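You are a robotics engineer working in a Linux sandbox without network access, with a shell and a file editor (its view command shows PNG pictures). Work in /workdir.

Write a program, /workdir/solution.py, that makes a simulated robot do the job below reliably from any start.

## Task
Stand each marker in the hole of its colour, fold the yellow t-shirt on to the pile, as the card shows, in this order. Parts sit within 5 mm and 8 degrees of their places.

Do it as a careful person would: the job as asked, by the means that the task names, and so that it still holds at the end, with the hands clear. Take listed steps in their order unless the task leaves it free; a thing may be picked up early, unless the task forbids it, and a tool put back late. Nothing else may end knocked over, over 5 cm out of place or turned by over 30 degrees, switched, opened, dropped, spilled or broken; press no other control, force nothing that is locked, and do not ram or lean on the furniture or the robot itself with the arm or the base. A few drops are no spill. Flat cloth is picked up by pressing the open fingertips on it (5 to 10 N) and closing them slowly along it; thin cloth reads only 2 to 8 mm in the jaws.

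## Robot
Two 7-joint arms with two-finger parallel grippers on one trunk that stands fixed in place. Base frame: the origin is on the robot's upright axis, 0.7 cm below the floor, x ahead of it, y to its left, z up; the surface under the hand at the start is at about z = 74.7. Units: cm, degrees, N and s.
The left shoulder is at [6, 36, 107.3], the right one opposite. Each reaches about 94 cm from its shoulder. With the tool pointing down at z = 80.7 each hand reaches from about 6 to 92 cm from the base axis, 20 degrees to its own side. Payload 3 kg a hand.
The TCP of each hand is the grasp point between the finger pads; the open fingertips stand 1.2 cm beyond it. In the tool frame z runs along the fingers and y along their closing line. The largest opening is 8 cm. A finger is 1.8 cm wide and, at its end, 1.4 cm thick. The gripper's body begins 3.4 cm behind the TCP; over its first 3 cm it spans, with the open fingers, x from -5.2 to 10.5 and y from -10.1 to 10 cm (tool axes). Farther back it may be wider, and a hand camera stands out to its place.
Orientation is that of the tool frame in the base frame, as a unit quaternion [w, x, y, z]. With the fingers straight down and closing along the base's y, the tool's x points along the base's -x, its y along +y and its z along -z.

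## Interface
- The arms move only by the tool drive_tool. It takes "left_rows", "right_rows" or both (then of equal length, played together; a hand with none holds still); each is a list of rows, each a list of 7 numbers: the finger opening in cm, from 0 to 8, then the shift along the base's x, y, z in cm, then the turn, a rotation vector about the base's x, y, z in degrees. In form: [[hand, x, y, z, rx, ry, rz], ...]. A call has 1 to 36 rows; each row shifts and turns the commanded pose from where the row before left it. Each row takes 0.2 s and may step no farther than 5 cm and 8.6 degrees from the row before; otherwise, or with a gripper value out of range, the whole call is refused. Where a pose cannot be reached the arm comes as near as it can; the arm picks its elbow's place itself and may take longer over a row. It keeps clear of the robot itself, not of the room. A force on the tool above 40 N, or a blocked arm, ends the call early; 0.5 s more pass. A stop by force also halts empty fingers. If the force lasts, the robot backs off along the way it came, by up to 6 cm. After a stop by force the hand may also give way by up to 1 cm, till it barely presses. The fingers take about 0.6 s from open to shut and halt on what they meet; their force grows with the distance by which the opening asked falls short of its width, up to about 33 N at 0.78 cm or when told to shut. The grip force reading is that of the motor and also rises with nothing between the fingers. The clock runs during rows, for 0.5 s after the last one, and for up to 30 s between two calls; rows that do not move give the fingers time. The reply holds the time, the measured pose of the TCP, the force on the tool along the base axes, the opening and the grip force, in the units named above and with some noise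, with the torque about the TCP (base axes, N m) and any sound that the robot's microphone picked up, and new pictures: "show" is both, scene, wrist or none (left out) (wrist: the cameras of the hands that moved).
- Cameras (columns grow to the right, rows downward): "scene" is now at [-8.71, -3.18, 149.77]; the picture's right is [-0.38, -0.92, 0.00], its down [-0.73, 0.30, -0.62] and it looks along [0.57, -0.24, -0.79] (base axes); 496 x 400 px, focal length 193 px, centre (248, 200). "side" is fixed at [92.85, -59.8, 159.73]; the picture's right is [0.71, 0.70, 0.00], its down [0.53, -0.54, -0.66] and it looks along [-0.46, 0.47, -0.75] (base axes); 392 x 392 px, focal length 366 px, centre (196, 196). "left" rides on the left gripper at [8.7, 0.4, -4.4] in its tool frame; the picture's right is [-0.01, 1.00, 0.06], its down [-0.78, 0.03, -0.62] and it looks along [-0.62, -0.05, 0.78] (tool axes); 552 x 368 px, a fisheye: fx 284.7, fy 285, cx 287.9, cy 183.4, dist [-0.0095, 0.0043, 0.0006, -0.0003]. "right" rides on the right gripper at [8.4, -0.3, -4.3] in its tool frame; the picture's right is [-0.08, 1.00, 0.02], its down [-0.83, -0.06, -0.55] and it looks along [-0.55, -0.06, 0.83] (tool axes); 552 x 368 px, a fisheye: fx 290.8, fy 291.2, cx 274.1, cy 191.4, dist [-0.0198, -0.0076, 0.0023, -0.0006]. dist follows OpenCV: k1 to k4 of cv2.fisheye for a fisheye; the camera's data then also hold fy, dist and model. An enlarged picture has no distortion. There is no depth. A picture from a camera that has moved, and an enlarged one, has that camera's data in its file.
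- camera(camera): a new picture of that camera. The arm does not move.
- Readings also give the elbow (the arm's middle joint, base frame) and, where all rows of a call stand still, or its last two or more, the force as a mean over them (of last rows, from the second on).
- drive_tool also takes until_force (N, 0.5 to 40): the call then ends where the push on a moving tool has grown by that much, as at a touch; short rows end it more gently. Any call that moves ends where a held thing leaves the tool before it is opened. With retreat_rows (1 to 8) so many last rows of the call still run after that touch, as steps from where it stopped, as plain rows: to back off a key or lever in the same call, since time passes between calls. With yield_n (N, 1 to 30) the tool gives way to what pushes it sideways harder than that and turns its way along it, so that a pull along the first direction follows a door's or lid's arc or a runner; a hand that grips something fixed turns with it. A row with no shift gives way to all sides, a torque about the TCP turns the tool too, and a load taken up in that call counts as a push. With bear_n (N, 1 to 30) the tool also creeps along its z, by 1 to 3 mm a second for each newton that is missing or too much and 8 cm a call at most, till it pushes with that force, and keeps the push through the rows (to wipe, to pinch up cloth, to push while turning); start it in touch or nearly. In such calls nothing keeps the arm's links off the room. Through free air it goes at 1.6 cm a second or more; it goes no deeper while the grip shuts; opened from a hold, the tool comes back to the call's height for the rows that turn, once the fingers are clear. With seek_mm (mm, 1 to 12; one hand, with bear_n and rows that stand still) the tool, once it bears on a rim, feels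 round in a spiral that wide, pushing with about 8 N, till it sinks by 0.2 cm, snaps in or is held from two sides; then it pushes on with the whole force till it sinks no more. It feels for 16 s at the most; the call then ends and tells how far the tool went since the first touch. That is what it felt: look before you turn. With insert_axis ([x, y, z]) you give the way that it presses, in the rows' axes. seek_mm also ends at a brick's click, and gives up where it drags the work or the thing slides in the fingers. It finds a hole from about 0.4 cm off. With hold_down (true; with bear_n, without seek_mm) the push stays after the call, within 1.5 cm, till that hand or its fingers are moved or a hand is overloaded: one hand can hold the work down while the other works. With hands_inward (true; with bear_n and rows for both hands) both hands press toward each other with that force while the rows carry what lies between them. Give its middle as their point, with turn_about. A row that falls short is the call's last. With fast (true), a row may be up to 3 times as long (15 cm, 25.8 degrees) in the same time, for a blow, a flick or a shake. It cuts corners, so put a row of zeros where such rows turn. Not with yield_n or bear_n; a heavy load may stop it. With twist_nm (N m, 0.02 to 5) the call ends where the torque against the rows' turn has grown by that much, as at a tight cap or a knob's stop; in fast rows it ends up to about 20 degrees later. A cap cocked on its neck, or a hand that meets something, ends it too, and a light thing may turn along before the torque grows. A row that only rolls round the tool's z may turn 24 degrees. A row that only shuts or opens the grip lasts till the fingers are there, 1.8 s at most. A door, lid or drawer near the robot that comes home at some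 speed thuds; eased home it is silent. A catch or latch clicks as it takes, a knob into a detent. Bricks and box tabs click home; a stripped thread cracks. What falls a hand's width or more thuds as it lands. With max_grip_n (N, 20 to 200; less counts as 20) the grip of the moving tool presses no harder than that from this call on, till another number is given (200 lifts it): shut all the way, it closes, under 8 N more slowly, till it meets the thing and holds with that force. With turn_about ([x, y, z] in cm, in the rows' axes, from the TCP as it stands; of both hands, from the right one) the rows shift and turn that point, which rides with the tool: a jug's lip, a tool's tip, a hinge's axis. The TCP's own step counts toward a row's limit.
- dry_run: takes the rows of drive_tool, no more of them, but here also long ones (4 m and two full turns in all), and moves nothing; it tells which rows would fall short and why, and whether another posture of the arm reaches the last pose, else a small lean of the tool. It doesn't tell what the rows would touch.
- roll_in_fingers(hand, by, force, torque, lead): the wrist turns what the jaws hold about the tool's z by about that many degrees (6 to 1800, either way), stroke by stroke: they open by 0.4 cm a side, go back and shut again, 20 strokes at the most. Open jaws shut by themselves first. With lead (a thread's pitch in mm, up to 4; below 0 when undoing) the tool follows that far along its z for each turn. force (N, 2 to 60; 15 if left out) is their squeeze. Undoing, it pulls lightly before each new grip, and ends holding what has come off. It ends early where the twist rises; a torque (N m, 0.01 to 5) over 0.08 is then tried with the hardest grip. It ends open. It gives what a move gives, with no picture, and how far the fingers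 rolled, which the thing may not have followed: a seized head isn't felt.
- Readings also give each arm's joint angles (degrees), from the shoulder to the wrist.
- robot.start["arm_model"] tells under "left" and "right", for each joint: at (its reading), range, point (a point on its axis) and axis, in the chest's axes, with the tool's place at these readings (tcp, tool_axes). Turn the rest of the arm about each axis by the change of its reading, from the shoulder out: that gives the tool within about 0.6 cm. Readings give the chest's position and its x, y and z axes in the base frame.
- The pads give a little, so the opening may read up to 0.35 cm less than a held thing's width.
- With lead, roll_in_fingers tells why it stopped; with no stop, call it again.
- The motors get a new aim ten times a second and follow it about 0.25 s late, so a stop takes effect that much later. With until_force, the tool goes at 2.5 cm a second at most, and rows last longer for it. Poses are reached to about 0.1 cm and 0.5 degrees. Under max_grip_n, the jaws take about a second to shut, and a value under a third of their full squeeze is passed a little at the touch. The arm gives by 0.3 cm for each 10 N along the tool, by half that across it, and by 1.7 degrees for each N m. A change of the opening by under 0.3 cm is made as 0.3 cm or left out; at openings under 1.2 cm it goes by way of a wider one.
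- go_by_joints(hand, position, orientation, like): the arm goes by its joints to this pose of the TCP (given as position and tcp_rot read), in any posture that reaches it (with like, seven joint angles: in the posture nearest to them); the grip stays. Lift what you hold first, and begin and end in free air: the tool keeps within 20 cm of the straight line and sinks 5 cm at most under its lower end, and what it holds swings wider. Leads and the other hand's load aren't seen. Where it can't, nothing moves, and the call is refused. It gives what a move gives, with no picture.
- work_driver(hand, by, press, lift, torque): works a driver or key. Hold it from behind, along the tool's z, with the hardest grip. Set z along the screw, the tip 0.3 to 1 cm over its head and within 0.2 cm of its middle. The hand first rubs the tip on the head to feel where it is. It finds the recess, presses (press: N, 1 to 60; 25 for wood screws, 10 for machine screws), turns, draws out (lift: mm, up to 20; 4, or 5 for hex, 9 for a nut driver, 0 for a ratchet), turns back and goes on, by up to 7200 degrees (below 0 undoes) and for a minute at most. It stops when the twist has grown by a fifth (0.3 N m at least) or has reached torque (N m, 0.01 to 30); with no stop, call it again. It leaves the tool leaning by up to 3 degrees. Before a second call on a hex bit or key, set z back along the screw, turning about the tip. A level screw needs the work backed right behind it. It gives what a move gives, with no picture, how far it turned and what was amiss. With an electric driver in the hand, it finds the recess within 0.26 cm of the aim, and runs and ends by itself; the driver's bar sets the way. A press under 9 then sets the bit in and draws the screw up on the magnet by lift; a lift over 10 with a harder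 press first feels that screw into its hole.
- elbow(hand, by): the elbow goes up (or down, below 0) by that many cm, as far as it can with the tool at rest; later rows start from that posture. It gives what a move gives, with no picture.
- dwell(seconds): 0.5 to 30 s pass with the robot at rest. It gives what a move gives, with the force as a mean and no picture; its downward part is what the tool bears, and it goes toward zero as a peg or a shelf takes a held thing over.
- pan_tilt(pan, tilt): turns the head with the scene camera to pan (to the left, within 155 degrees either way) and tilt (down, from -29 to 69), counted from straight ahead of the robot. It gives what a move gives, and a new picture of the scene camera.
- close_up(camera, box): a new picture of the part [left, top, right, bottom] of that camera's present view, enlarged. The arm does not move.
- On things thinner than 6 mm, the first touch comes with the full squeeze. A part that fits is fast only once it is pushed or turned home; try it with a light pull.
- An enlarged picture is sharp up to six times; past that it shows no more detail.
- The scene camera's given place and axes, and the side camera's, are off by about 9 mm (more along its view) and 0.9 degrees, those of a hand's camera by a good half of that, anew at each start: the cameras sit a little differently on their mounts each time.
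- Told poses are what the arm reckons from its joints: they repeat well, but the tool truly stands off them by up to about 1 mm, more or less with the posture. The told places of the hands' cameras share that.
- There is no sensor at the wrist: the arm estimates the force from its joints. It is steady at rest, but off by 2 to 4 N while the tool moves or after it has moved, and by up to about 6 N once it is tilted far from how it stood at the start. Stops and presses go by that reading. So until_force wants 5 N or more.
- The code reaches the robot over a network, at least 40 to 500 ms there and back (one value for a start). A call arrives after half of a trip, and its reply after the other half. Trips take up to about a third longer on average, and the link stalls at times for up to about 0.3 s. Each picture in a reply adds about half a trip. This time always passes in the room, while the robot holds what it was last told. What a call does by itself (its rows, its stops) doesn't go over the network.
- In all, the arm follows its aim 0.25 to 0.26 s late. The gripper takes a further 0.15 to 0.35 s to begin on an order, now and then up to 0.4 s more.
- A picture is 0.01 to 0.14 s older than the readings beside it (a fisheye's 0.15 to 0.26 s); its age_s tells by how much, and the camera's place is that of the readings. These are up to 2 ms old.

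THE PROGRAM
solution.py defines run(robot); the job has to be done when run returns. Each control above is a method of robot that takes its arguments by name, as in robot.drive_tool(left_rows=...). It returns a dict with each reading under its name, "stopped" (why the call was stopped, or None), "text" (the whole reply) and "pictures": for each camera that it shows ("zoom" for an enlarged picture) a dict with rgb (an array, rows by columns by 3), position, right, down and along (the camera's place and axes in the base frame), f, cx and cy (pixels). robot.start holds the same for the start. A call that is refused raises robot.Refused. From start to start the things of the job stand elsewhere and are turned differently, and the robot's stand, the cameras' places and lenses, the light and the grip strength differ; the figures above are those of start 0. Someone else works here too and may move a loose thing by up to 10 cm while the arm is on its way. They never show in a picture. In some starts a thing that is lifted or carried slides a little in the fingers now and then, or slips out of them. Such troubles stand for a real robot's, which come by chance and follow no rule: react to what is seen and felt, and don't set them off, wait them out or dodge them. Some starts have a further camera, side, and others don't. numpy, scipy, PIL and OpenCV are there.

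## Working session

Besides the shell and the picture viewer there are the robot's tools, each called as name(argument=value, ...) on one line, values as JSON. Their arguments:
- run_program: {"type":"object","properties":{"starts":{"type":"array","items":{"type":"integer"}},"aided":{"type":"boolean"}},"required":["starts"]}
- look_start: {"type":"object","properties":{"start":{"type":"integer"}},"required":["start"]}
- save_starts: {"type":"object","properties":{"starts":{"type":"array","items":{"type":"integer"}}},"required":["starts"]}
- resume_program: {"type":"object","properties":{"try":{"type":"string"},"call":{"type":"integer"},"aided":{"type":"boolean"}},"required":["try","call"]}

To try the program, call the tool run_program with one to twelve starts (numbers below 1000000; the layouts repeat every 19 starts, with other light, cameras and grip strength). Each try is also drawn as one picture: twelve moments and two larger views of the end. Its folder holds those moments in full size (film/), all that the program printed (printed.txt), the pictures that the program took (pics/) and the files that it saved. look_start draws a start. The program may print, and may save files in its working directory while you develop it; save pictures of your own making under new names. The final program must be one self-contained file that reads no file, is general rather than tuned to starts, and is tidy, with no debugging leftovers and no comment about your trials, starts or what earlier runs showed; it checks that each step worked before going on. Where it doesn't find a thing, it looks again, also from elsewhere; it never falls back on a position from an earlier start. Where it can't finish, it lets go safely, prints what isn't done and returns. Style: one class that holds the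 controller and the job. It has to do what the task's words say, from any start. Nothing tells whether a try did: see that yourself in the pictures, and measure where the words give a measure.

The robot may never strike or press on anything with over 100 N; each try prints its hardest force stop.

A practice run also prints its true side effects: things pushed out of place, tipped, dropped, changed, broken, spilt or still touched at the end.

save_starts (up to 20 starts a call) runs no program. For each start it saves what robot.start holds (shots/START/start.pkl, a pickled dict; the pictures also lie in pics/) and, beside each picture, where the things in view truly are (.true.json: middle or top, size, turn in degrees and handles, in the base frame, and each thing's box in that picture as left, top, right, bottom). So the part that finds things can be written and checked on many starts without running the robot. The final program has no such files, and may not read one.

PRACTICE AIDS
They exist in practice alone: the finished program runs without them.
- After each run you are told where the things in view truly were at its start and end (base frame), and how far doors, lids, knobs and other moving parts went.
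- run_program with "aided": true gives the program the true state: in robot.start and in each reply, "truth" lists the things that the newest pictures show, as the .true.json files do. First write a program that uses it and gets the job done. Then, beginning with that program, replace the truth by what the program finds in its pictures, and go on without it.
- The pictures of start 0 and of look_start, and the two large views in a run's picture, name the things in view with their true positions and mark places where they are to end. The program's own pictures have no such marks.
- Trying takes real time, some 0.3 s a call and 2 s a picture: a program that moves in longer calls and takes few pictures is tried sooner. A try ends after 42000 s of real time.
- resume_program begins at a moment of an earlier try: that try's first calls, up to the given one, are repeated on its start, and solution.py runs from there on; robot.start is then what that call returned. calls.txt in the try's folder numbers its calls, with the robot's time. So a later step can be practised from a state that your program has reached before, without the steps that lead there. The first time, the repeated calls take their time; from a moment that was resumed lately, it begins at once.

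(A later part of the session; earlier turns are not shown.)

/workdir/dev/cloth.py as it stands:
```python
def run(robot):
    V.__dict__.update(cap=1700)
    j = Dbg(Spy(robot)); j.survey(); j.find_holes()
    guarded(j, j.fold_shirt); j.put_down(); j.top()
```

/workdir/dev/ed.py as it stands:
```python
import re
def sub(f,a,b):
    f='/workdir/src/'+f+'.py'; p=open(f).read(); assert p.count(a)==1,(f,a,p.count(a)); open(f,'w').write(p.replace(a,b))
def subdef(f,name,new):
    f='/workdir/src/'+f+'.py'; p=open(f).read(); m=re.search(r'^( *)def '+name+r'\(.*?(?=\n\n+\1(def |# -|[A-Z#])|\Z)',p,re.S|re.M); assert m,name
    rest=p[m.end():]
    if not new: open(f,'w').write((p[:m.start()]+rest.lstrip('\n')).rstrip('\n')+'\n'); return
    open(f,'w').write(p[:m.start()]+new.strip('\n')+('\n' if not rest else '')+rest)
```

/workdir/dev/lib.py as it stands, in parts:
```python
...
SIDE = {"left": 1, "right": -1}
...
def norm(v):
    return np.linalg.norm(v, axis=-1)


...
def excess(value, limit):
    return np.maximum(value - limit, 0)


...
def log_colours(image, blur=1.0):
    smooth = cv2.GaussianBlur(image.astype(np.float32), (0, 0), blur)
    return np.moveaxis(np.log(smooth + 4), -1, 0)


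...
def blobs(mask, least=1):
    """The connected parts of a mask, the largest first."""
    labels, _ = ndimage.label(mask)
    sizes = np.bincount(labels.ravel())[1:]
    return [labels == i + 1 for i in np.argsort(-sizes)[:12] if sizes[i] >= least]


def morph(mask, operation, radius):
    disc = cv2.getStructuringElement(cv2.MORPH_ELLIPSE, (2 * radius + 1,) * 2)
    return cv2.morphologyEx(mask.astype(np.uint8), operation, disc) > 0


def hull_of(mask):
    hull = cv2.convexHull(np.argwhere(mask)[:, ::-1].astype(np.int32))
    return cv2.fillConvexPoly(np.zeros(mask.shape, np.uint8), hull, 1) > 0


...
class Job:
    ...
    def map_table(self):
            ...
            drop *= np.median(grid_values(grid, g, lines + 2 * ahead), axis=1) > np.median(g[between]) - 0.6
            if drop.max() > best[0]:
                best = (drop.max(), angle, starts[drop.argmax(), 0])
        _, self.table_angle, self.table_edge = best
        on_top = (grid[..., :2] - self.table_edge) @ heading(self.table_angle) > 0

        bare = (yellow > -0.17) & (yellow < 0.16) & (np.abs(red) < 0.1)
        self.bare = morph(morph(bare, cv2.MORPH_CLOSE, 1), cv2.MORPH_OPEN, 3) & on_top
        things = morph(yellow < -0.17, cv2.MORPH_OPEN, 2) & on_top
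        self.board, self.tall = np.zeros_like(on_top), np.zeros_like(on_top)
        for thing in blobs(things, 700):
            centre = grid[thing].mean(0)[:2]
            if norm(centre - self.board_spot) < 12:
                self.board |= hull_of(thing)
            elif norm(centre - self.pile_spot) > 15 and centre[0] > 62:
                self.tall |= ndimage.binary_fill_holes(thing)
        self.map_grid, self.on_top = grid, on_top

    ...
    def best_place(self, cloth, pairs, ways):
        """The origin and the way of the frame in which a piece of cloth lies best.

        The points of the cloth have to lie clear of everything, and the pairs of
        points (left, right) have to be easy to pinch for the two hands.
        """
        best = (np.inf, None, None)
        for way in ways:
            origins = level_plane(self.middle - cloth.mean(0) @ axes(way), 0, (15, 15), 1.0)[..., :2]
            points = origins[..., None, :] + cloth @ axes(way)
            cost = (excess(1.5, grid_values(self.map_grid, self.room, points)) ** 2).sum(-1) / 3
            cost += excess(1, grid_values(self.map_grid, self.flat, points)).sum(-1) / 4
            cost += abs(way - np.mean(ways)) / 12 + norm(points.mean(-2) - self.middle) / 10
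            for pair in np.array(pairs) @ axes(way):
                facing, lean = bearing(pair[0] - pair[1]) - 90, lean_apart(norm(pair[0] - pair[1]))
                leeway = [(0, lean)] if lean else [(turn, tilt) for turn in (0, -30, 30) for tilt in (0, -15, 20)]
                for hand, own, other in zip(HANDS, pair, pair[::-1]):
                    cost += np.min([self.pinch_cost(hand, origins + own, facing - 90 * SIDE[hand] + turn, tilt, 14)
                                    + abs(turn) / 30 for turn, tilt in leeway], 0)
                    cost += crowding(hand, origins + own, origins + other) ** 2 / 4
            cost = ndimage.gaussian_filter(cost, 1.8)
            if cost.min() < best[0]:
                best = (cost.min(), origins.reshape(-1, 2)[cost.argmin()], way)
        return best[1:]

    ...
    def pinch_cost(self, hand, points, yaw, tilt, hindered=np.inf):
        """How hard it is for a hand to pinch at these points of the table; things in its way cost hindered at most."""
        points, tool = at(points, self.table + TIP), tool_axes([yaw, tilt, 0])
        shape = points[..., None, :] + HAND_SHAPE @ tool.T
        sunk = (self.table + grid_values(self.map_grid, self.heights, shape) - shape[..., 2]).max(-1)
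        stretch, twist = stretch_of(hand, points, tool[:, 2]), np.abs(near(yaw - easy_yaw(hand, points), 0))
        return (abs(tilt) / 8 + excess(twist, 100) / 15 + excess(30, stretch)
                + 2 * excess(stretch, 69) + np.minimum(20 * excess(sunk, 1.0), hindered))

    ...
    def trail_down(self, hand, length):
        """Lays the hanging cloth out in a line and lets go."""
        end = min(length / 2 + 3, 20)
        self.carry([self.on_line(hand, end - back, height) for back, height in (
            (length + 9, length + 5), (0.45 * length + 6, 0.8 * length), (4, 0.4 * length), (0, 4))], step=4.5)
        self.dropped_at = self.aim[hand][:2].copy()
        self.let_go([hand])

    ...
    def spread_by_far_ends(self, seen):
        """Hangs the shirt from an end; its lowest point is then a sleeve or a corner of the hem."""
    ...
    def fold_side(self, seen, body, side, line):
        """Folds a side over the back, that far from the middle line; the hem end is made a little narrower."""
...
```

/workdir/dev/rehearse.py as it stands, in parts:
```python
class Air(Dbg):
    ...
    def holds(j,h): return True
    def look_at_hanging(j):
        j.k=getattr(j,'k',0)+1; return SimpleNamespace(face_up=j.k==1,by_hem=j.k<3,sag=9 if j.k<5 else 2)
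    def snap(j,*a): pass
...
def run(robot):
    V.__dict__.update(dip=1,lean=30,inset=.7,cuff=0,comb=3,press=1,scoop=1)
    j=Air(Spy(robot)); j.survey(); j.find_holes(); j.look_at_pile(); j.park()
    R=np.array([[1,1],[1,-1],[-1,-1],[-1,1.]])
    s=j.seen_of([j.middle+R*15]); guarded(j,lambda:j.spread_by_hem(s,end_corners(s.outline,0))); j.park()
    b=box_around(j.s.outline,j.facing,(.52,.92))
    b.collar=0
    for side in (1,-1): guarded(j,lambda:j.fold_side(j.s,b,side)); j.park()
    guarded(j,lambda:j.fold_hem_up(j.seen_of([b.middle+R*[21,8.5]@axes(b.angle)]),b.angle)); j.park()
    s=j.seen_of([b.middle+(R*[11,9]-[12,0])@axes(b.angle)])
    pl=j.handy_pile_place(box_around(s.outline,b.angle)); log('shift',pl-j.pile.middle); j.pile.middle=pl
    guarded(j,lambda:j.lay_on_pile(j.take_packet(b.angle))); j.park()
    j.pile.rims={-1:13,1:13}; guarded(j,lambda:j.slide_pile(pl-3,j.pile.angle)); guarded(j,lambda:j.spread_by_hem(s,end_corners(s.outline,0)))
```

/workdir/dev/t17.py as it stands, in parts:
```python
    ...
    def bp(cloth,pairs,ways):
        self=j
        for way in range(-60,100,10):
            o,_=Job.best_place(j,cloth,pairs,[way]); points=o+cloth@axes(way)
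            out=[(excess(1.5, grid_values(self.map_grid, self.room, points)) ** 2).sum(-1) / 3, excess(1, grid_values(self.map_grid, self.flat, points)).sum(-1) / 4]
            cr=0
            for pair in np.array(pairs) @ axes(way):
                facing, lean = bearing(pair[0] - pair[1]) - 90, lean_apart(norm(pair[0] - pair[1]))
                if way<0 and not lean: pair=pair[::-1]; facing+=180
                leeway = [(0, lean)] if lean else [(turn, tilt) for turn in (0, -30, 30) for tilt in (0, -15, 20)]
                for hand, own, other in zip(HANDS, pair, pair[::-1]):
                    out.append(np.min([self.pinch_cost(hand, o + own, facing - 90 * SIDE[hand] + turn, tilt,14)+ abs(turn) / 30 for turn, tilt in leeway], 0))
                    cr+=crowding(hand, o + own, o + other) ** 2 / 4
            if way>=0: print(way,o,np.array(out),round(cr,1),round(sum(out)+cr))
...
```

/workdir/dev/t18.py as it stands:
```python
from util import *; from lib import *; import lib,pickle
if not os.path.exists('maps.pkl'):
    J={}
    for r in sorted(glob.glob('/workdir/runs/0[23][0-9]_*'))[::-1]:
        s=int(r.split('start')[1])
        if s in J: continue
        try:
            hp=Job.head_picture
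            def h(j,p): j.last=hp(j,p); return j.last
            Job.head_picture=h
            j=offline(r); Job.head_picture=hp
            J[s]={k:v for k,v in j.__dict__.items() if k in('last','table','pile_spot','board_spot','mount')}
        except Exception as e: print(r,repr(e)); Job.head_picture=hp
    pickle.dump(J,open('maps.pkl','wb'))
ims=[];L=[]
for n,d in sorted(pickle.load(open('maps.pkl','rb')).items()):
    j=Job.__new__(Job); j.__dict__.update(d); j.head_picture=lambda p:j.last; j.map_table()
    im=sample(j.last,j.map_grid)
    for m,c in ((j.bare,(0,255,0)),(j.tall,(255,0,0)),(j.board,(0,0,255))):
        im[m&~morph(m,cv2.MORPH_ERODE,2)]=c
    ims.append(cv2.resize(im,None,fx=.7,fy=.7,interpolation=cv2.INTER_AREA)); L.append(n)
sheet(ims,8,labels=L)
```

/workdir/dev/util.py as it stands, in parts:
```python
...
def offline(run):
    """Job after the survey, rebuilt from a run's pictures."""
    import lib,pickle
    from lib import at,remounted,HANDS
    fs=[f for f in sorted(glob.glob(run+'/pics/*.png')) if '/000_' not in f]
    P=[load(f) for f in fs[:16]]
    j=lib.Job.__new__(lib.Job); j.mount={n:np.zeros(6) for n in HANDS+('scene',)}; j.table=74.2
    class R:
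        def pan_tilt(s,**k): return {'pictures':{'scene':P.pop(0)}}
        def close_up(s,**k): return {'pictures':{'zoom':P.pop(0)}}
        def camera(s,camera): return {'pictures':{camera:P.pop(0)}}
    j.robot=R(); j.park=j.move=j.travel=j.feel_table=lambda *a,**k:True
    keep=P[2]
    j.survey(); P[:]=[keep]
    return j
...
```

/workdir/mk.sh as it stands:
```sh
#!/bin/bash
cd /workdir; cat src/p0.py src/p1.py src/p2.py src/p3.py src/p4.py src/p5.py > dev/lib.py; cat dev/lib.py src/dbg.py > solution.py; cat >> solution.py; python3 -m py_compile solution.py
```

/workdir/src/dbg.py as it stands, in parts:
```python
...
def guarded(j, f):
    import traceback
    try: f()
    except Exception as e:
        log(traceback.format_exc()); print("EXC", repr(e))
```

View /workdir/tmp/a.png

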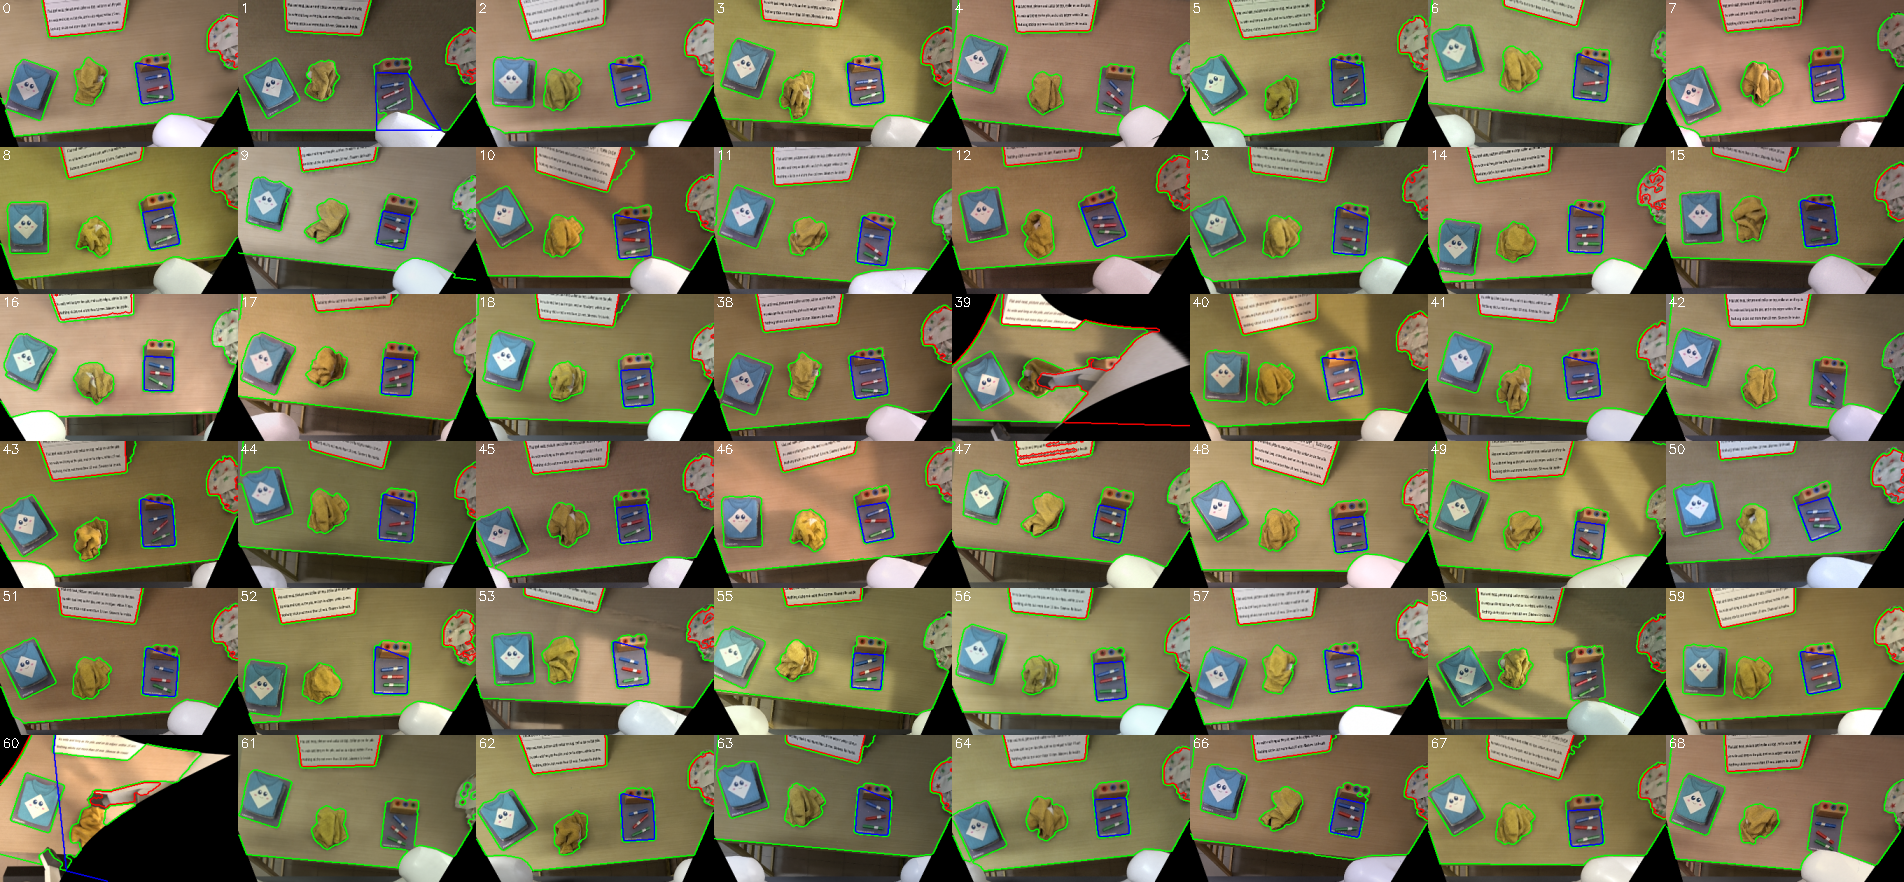

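```bash
cd /workdir/dev; python3 - <<'E'
from ed import *
sub('p2','''        things = morph(yellow < -0.17, cv2.MORPH_OPEN, 2) & on_top
        self.board, self.tall = np.zeros_like(on_top), np.zeros_like(on_top)
        for thing in blobs(things, 700):
            centre = grid[thing].mean(0)[:2]
            if norm(centre - self.board_spot) < 12:
                self.board |= hull_of(thing)
            elif norm(centre - self.pile_spot) > 15 and centre[0] > 62:
                self.tall |= ndimage.binary_fill_holes(thing)
''','''        from_board, from_pile = (norm(grid[..., :2] - spot) for spot in (self.board_spot, self.pile_spot))
        self.board, self.tall = np.zeros_like(on_top), np.zeros_like(on_top)
        for board in blobs(morph(yellow < -0.17, cv2.MORPH_OPEN, 2) & on_top & (from_board < 18), 500)[:1]:
            self.board = hull_of(board)
        strokes = cv2.morphologyEx(log_colours(image, 0.5)[1], cv2.MORPH_BLACKHAT, np.ones((9, 9), np.uint8)) > 0.15
        strokes &= (grid[..., 0] > 72) & (from_board > 22) & (from_pile > 20) & morph(yellow < 0.1, cv2.MORPH_ERODE, 2)
        for text in blobs(morph(morph(strokes, cv2.MORPH_CLOSE, 7), cv2.MORPH_OPEN, 1), 150):
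            self.tall |= morph(hull_of(text), cv2.MORPH_DILATE, 9)
''')
sub('p4','''leeway = [(0, lean)] if lean else [(turn, tilt) for turn in (0, -30, 30) for tilt in (0, -15, 20)]''','''leeway = ([(0, lean + sway) for sway in (0, -8, 8)] if lean
                          else [(turn, tilt) for turn in (0, -30, 30) for tilt in (0, -15, 24)])''')
sub('p4','''+ 2 * excess(stretch, 69) + np.minimum''','''+ excess(stretch, 68) ** 2 / 2 + np.minimum''')
u=open('util.py').read()
u=u.replace("    keep=P[2]\n","    while P[1]['rgb'].shape==P[0]['rgb'].shape and abs(P[1]['f']-P[0]['f'])<1: P.pop(0)\n    keep=P[2]\n").replace("fs[:16]","fs[:19]")
open('util.py','w').write(u)
E
cd ..; ./mk.sh < dev/cloth.py; cd dev; rm maps.pkl layouts.pkl; python3 t6.py > ../tmp/t6.txt; cp ../tmp/a.png ../tmp/b.png; sed -i 's/(j.bare,(0,255,0)),//; s/fx=.7,fy=.7/fx=.6,fy=.6/' t18.py; python3 t18.py; grep -E "c[1-9]" ../tmp/t6.txt; awk '{printf "%s ",$0}' <(cut -d'l' -f1 ../tmp/t6.txt)
```

```text
/workdir/runs/029_start65 IndexError('list index out of range')
/workdir/runs/028_start47 IndexError('list index out of range')
/workdir/runs/027_start38 IndexError('list index out of range')
0 [52.4 11.5] 70 l(15)y0t0c0 r(20)y0t0c1 |l(-15)y-40t24c0 r(-22)y0t0c0 |l(7)y-90t-13c0 r(-7)y-90t-13c0 |l(8)y-90t-11c0 r(-8)y-90t-11c0 |[0. 0.]
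1 [62.5 -4.6] 20 l(15)y0t0c0 r(22)y0t0c0 |l(-15)y-20t24c0 r(-23)y0t0c0 |l(7)y-90t-23c0 r(-7)y-90t-3c110 |l(8)y-90t-11c0 r(-8)y-90t-11c0 |[0. 0.]
2 [62.5  8.9] 25 l(15)y0t0c0 r(22)y0t0c0 |l(-15)y20t12c0 r(-22)y0t0c0 |l(7)y-90t-23c0 r(-7)y-90t-3c72 |l(8)y-90t-11c0 r(-8)y-90t-11c0 |[0. 0.]
5 [60.3 16.5] 30 l(14)y-0t0c0 r(22)y-0t0c0 |l(-15)y-0t12c0 r(-22)y-0t0c0 |l(7)y90t-23c0 r(-7)y90t-3c71 |l(8)y90t-11c0 r(-8)y90t-11c0 |[ -8.4 -18.4]
6 [69.9 11.9] 25 l(15)y0t0c0 r(21)y0t0c0 |l(-15)y0t24c0 r(-22)y-20t0c0 |l(7)y-90t-23c0 r(-7)y-90t-3c57 |l(8)y-90t-11c0 r(-8)y-90t-11c0 |[-11.3 -21.3]
8 [56.8 13.5] 70 l(15)y0t0c0 r(21)y0t0c0 |l(-15)y-40t24c11 r(-22)y0t0c0 |l(7)y-90t-3c0 r(-7)y-90t-23c4 |l(8)y-90t-11c0 r(-8)y-90t-11c0 |[0. 0.]
11 [53.1  4.5] 65 l(15)y0t0c0 r(20)y0t12c1 |l(-15)y-40t24c28 r(-22)y0t0c0 |l(7)y-90t-13c0 r(-7)y-90t-13c0 |l(8)y-90t-11c0 r(-8)y-90t-11c0 |[0. 0.]
12 [59.2  8.4] 70 l(15)y0t0c0 r(20)y0t0c0 |l(-15)y20t0c0 r(-22)y0t0c0 |l(7)y-90t-8c68 r(-7)y-90t-18c1 |l(8)y-90t-11c0 r(-8)y-90t-11c0 |[0. 0.]
15 [59.6  3.8] 70 l(15)y0t0c0 r(19)y0t0c0 |l(-15)y0t0c1 r(-22)y-20t0c0 |l(7)y-90t-8c0 r(-7)y-90t-18c0 |l(8)y-90t-11c0 r(-8)y-90t-11c0 |[0. 0.]
16 [64.5 19.8] 30 l(14)y-0t0c0 r(22)y-0t0c0 |l(-15)y20t0c0 r(-22)y-0t0c0 |l(7)y90t-13c0 r(-7)y90t-13c5 |l(8)y90t-11c0 r(-8)y90t-11c0 |[ -9.4 -10.6]
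17 [69.3 12.9] 20 l(15)y0t0c0 r(22)y0t0c0 |l(-15)y0t0c0 r(-22)y0t0c0 |l(7)y-90t-3c0 r(-7)y-90t-23c1 |l(8)y-90t-11c0 r(-8)y-90t-11c33 |[ -2.6 -15.5]
18 [53.8 20.8] 70 l(15)y0t0c1 r(20)y0t0c0 |l(-15)y0t0c0 r(-21)y20t0c0 |l(7)y-90t-18c0 r(-7)y-90t-8c2 |l(8)y-90t-11c0 r(-8)y-90t-11c0 |[-2.6 -1.9]
/workdir/runs/029_start65 IndexError(' 0 [52.4 11.5] 70  1 [62.5 -4.6] 20  2 [62.5  8.9] 25  3 [55.8 15.3] 70  4 [55.1 13.1] 65  5 [60.3 16.5] 30  6 [69.9 11.9] 25  7 [58.1 19. ] 50  8 [56.8 13.5] 70  9 [59.2 11.7] 70  10 [57.1 11.2] 55  11 [53.1  4.5] 65  12 [59.2  8.4] 70  13 [54.1 18.1] 65  14 [54.3 15.3] 65  15 [59.6  3.8] 70  16 [64.5 19.8] 30  17 [69.3 12.9] 20  18 [53.8 20.8] 70  
```

View /workdir/tmp/a.png

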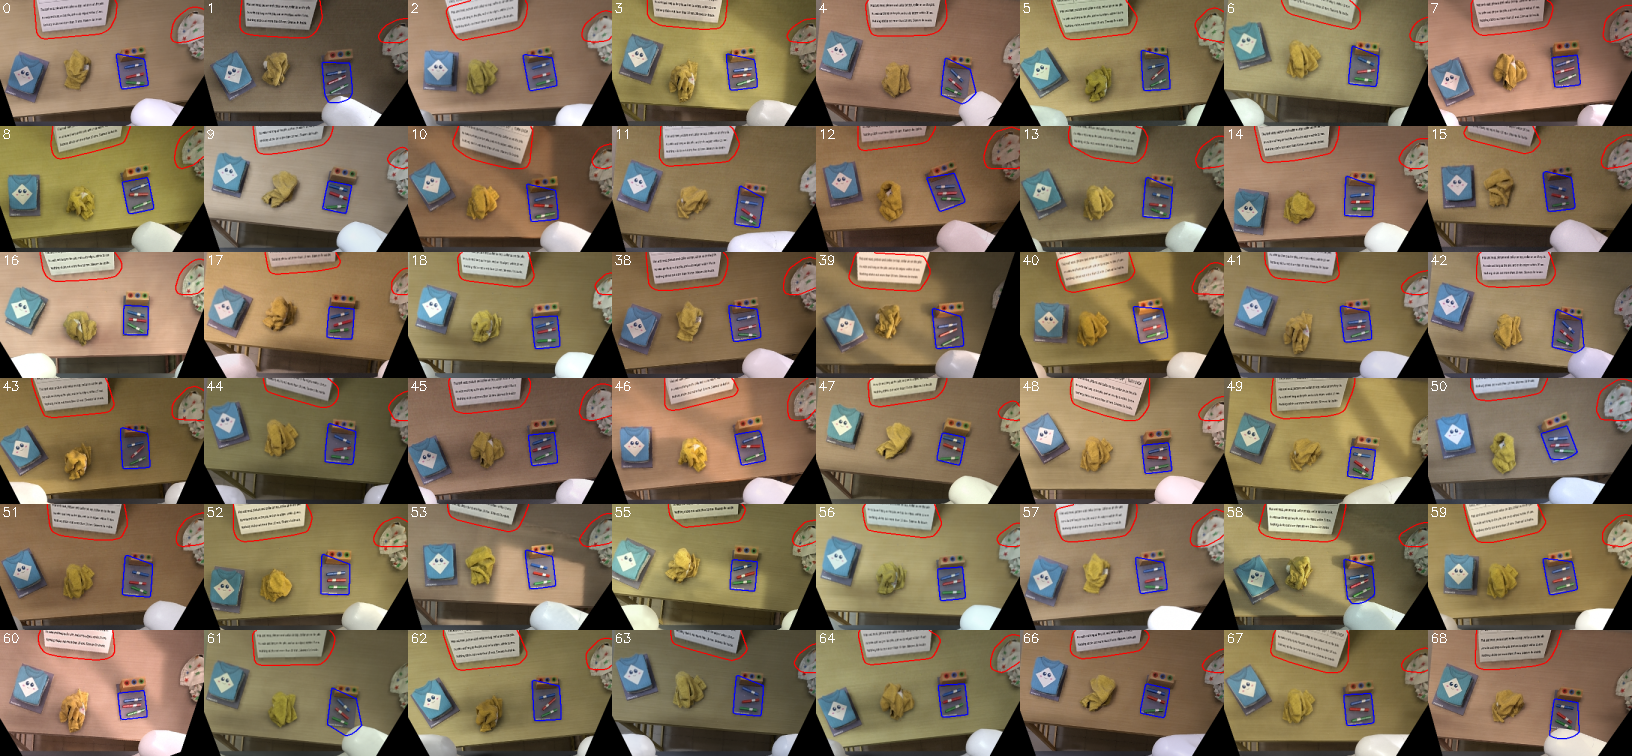

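```bash
cd /workdir/dev; python3 - <<'E'
from ed import *
sub('p2','morph(hull_of(text), cv2.MORPH_DILATE, 9)','morph(hull_of(text), cv2.MORPH_DILATE, 4)')
E
cd ..; ./mk.sh < dev/cloth.py; cd dev; rm layouts.pkl; python3 t6.py > ../tmp/t6.txt;  grep -E "c[1-9]" ../tmp/t6.txt; awk '{printf "%s ",$0}' <(cut -d'l' -f1 ../tmp/t6.txt)
```

```text
5 [61.3 15.9] 30 l(14)y-0t0c0 r(22)y-0t0c0 |l(-15)y20t0c0 r(-22)y-0t0c0 |l(7)y90t-23c0 r(-7)y90t-3c9 |l(8)y90t-11c0 r(-8)y90t-11c0 |[ -8.4 -18.4]
6 [69.7 11.9] 25 l(15)y0t0c0 r(21)y0t0c0 |l(-15)y0t12c0 r(-22)y0t-10c0 |l(7)y-90t-8c0 r(-7)y-90t-18c2 |l(8)y-90t-11c0 r(-8)y-90t-11c0 |[-11.3 -21.3]
12 [60.2  8.4] 70 l(15)y0t0c0 r(21)y0t0c0 |l(-15)y0t0c0 r(-22)y0t0c0 |l(7)y-90t-13c69 r(-7)y-90t-13c0 |l(8)y-90t-11c0 r(-8)y-90t-11c0 |[0. 0.]
16 [65.3 18.6] 30 l(14)y-0t0c0 r(22)y-0t0c0 |l(-15)y-0t0c0 r(-22)y-0t0c0 |l(7)y90t-8c0 r(-7)y90t-18c4 |l(8)y90t-11c0 r(-8)y90t-11c0 |[ -9.4 -10.6]
17 [70.1 12.5] 20 l(15)y0t0c0 r(22)y0t0c0 |l(-15)y0t0c1 r(-22)y0t0c0 |l(7)y90t-3c0 r(-7)y90t-23c2 |l(8)y-90t-11c0 r(-8)y-90t-11c147 |[ -2.6 -15.5]
18 [54.6 20.2] 70 l(15)y0t0c0 r(21)y0t0c0 |l(-15)y0t0c0 r(-22)y0t0c0 |l(7)y-90t-18c0 r(-7)y-90t-8c3 |l(8)y-90t-11c0 r(-8)y-90t-11c0 |[-2.6 -1.9]
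/workdir/runs/029_start65 IndexError(' 0 [55.5  8.7] 60  1 [62.1 -5.2] 20  2 [63.1  8.9] 25  3 [56.8 15.3] 70  4 [53.4 16.1] 70  5 [61.3 15.9] 30  6 [69.7 11.9] 25  7 [61.  16.7] 35  8 [58.9 10.8] 60  9 [60.  10.1] 70  10 [55.3 12.3] 60  11 [54.7  2.5] 60  12 [60.2  8.4] 70  13 [55.7 17.1] 65  14 [54.9 15.3] 65  15 [61.6  2.8] 70  16 [65.3 18.6] 30  17 [70.1 12.5] 20  18 [54.6 20.2] 70  
```

View /workdir/tmp/a.png

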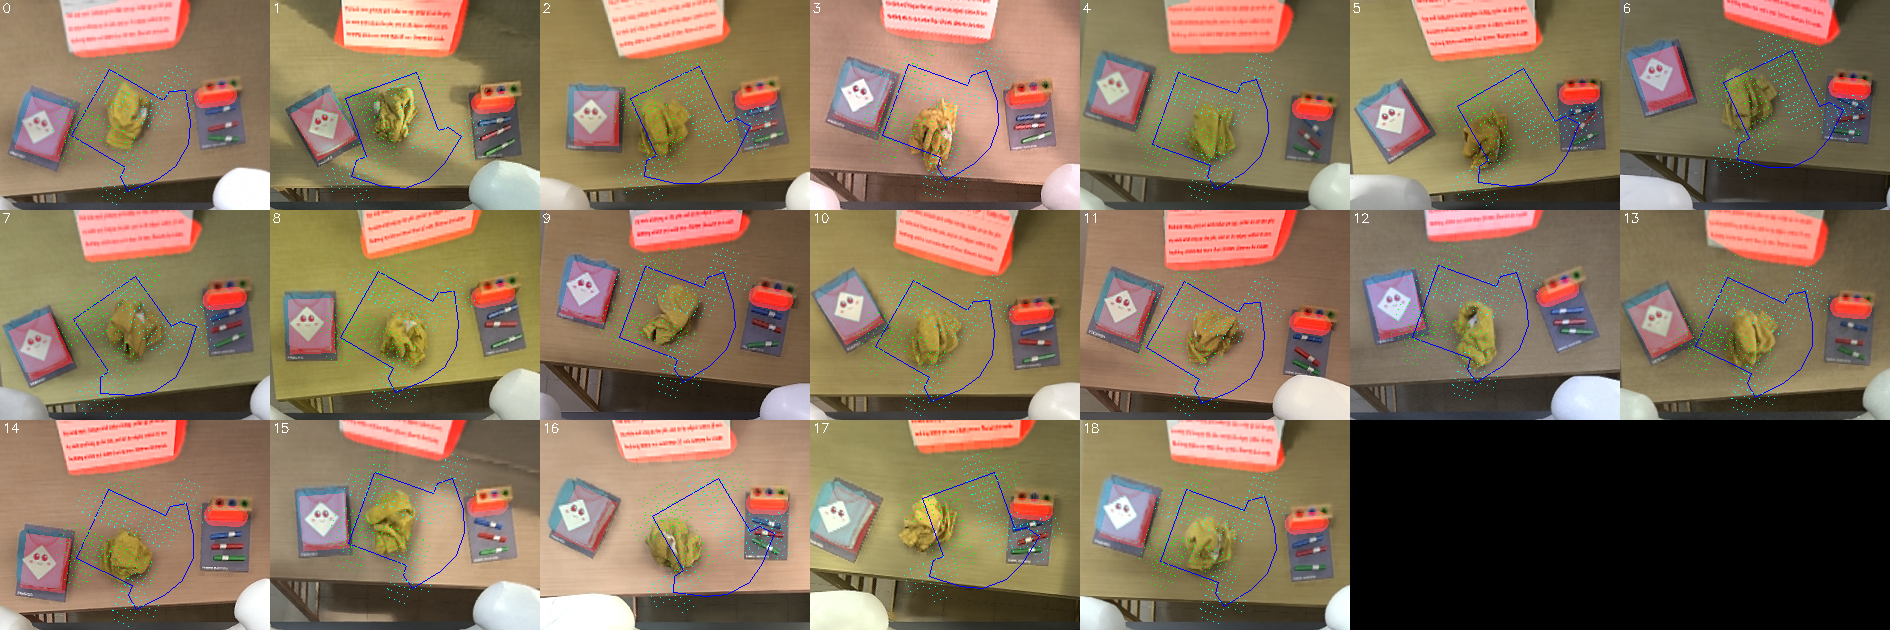

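```bash
cd /workdir/dev; python3 - <<'E'
from ed import *
sub('p4','''                    cost += np.min([self.pinch_cost(hand, origins + own, facing - 90 * SIDE[hand] + turn, tilt, 14)
''','''                    yaw, hindered = facing - 90 * SIDE[hand], 40 if lean else 14
                    cost += np.min([self.pinch_cost(hand, origins + own, yaw + turn, tilt, hindered)
''')
r=open('rehearse.py').read()
r=r.replace("def look_at_hanging(j):","def look_at_hanging(j,h):").replace("sag=9 if j.k<5 else 2","length=44").replace("j.fold_side(j.s,b,side)","j.fold_side(j.s,b,side,9)")
r+="\n    guarded(j,lambda:j.spread_by_far_ends(s)); guarded(j,lambda:j.trail_down('left',35))\n"
open('rehearse.py','w').write(r)
E
cd ..; ./mk.sh < dev/rehearse.py; cd dev; python3 fake.py 1 16; python3 t6.py > ../tmp/t6.txt;  grep -E "c[1-9]" ../tmp/t6.txt
```

```text
ok 1
ok 16
6 [69.7 13.9] 25 l(15)y0t0c0 r(21)y0t0c0 |l(-15)y0t0c0 r(-22)y0t-10c0 |l(7)y-90t-8c0 r(-7)y-90t-18c4 |l(8)y-90t-11c0 r(-8)y-90t-11c0 |[-12.3 -20.3]
8 [56.2 13.5] 70 l(15)y0t0c0 r(21)y0t0c0 |l(-15)y-40t0c0 r(-22)y0t0c0 |l(7)y-90t-3c0 r(-7)y-90t-23c3 |l(8)y-90t-11c0 r(-8)y-90t-11c0 |[0. 0.]
9 [60.  11.1] 70 l(15)y0t0c0 r(20)y0t0c0 |l(-15)y-40t24c0 r(-22)y0t0c0 |l(7)y-90t-18c0 r(-7)y-90t-8c1 |l(8)y-90t-11c0 r(-8)y-90t-11c0 |[0. 0.]
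12 [69.3 -3.6] 20 l(15)y0t0c0 r(22)y0t0c0 |l(-15)y-40t24c3 r(-23)y0t0c0 |l(7)y-90t-3c0 r(-7)y-90t-23c0 |l(8)y-90t-11c0 r(-8)y-90t-11c0 |[0. 0.]
15 [61.6  3.8] 70 l(15)y0t0c0 r(20)y0t0c0 |l(-15)y20t-20c0 r(-22)y0t0c0 |l(7)y-90t-8c0 r(-7)y-90t-18c1 |l(8)y-90t-11c0 r(-8)y-90t-11c0 |[0. 0.]
16 [65.3 18.6] 30 l(14)y-0t0c0 r(22)y-0t0c0 |l(-15)y-0t0c0 r(-22)y-0t0c0 |l(7)y90t-8c0 r(-7)y90t-18c4 |l(8)y90t-11c0 r(-8)y90t-11c0 |[ -9.4 -10.6]
17 [69.1 14.5] 20 l(15)y0t0c0 r(22)y0t0c0 |l(-15)y0t0c0 r(-23)y0t0c0 |l(7)y-90t-3c0 r(-7)y-90t-23c2 |l(8)y-90t-11c0 r(-8)y-90t-11c11 |[ -2.6 -15.5]
18 [54.6 20.2] 70 l(15)y0t0c0 r(21)y0t0c0 |l(-15)y0t0c0 r(-22)y0t0c0 |l(7)y-90t-18c0 r(-7)y-90t-8c3 |l(8)y-90t-11c0 r(-8)y-90t-11c0 |[-2.6 -1.9]
```

```bash
cd /workdir; ./mk.sh < dev/cloth.py
```

```text
(no output)
```

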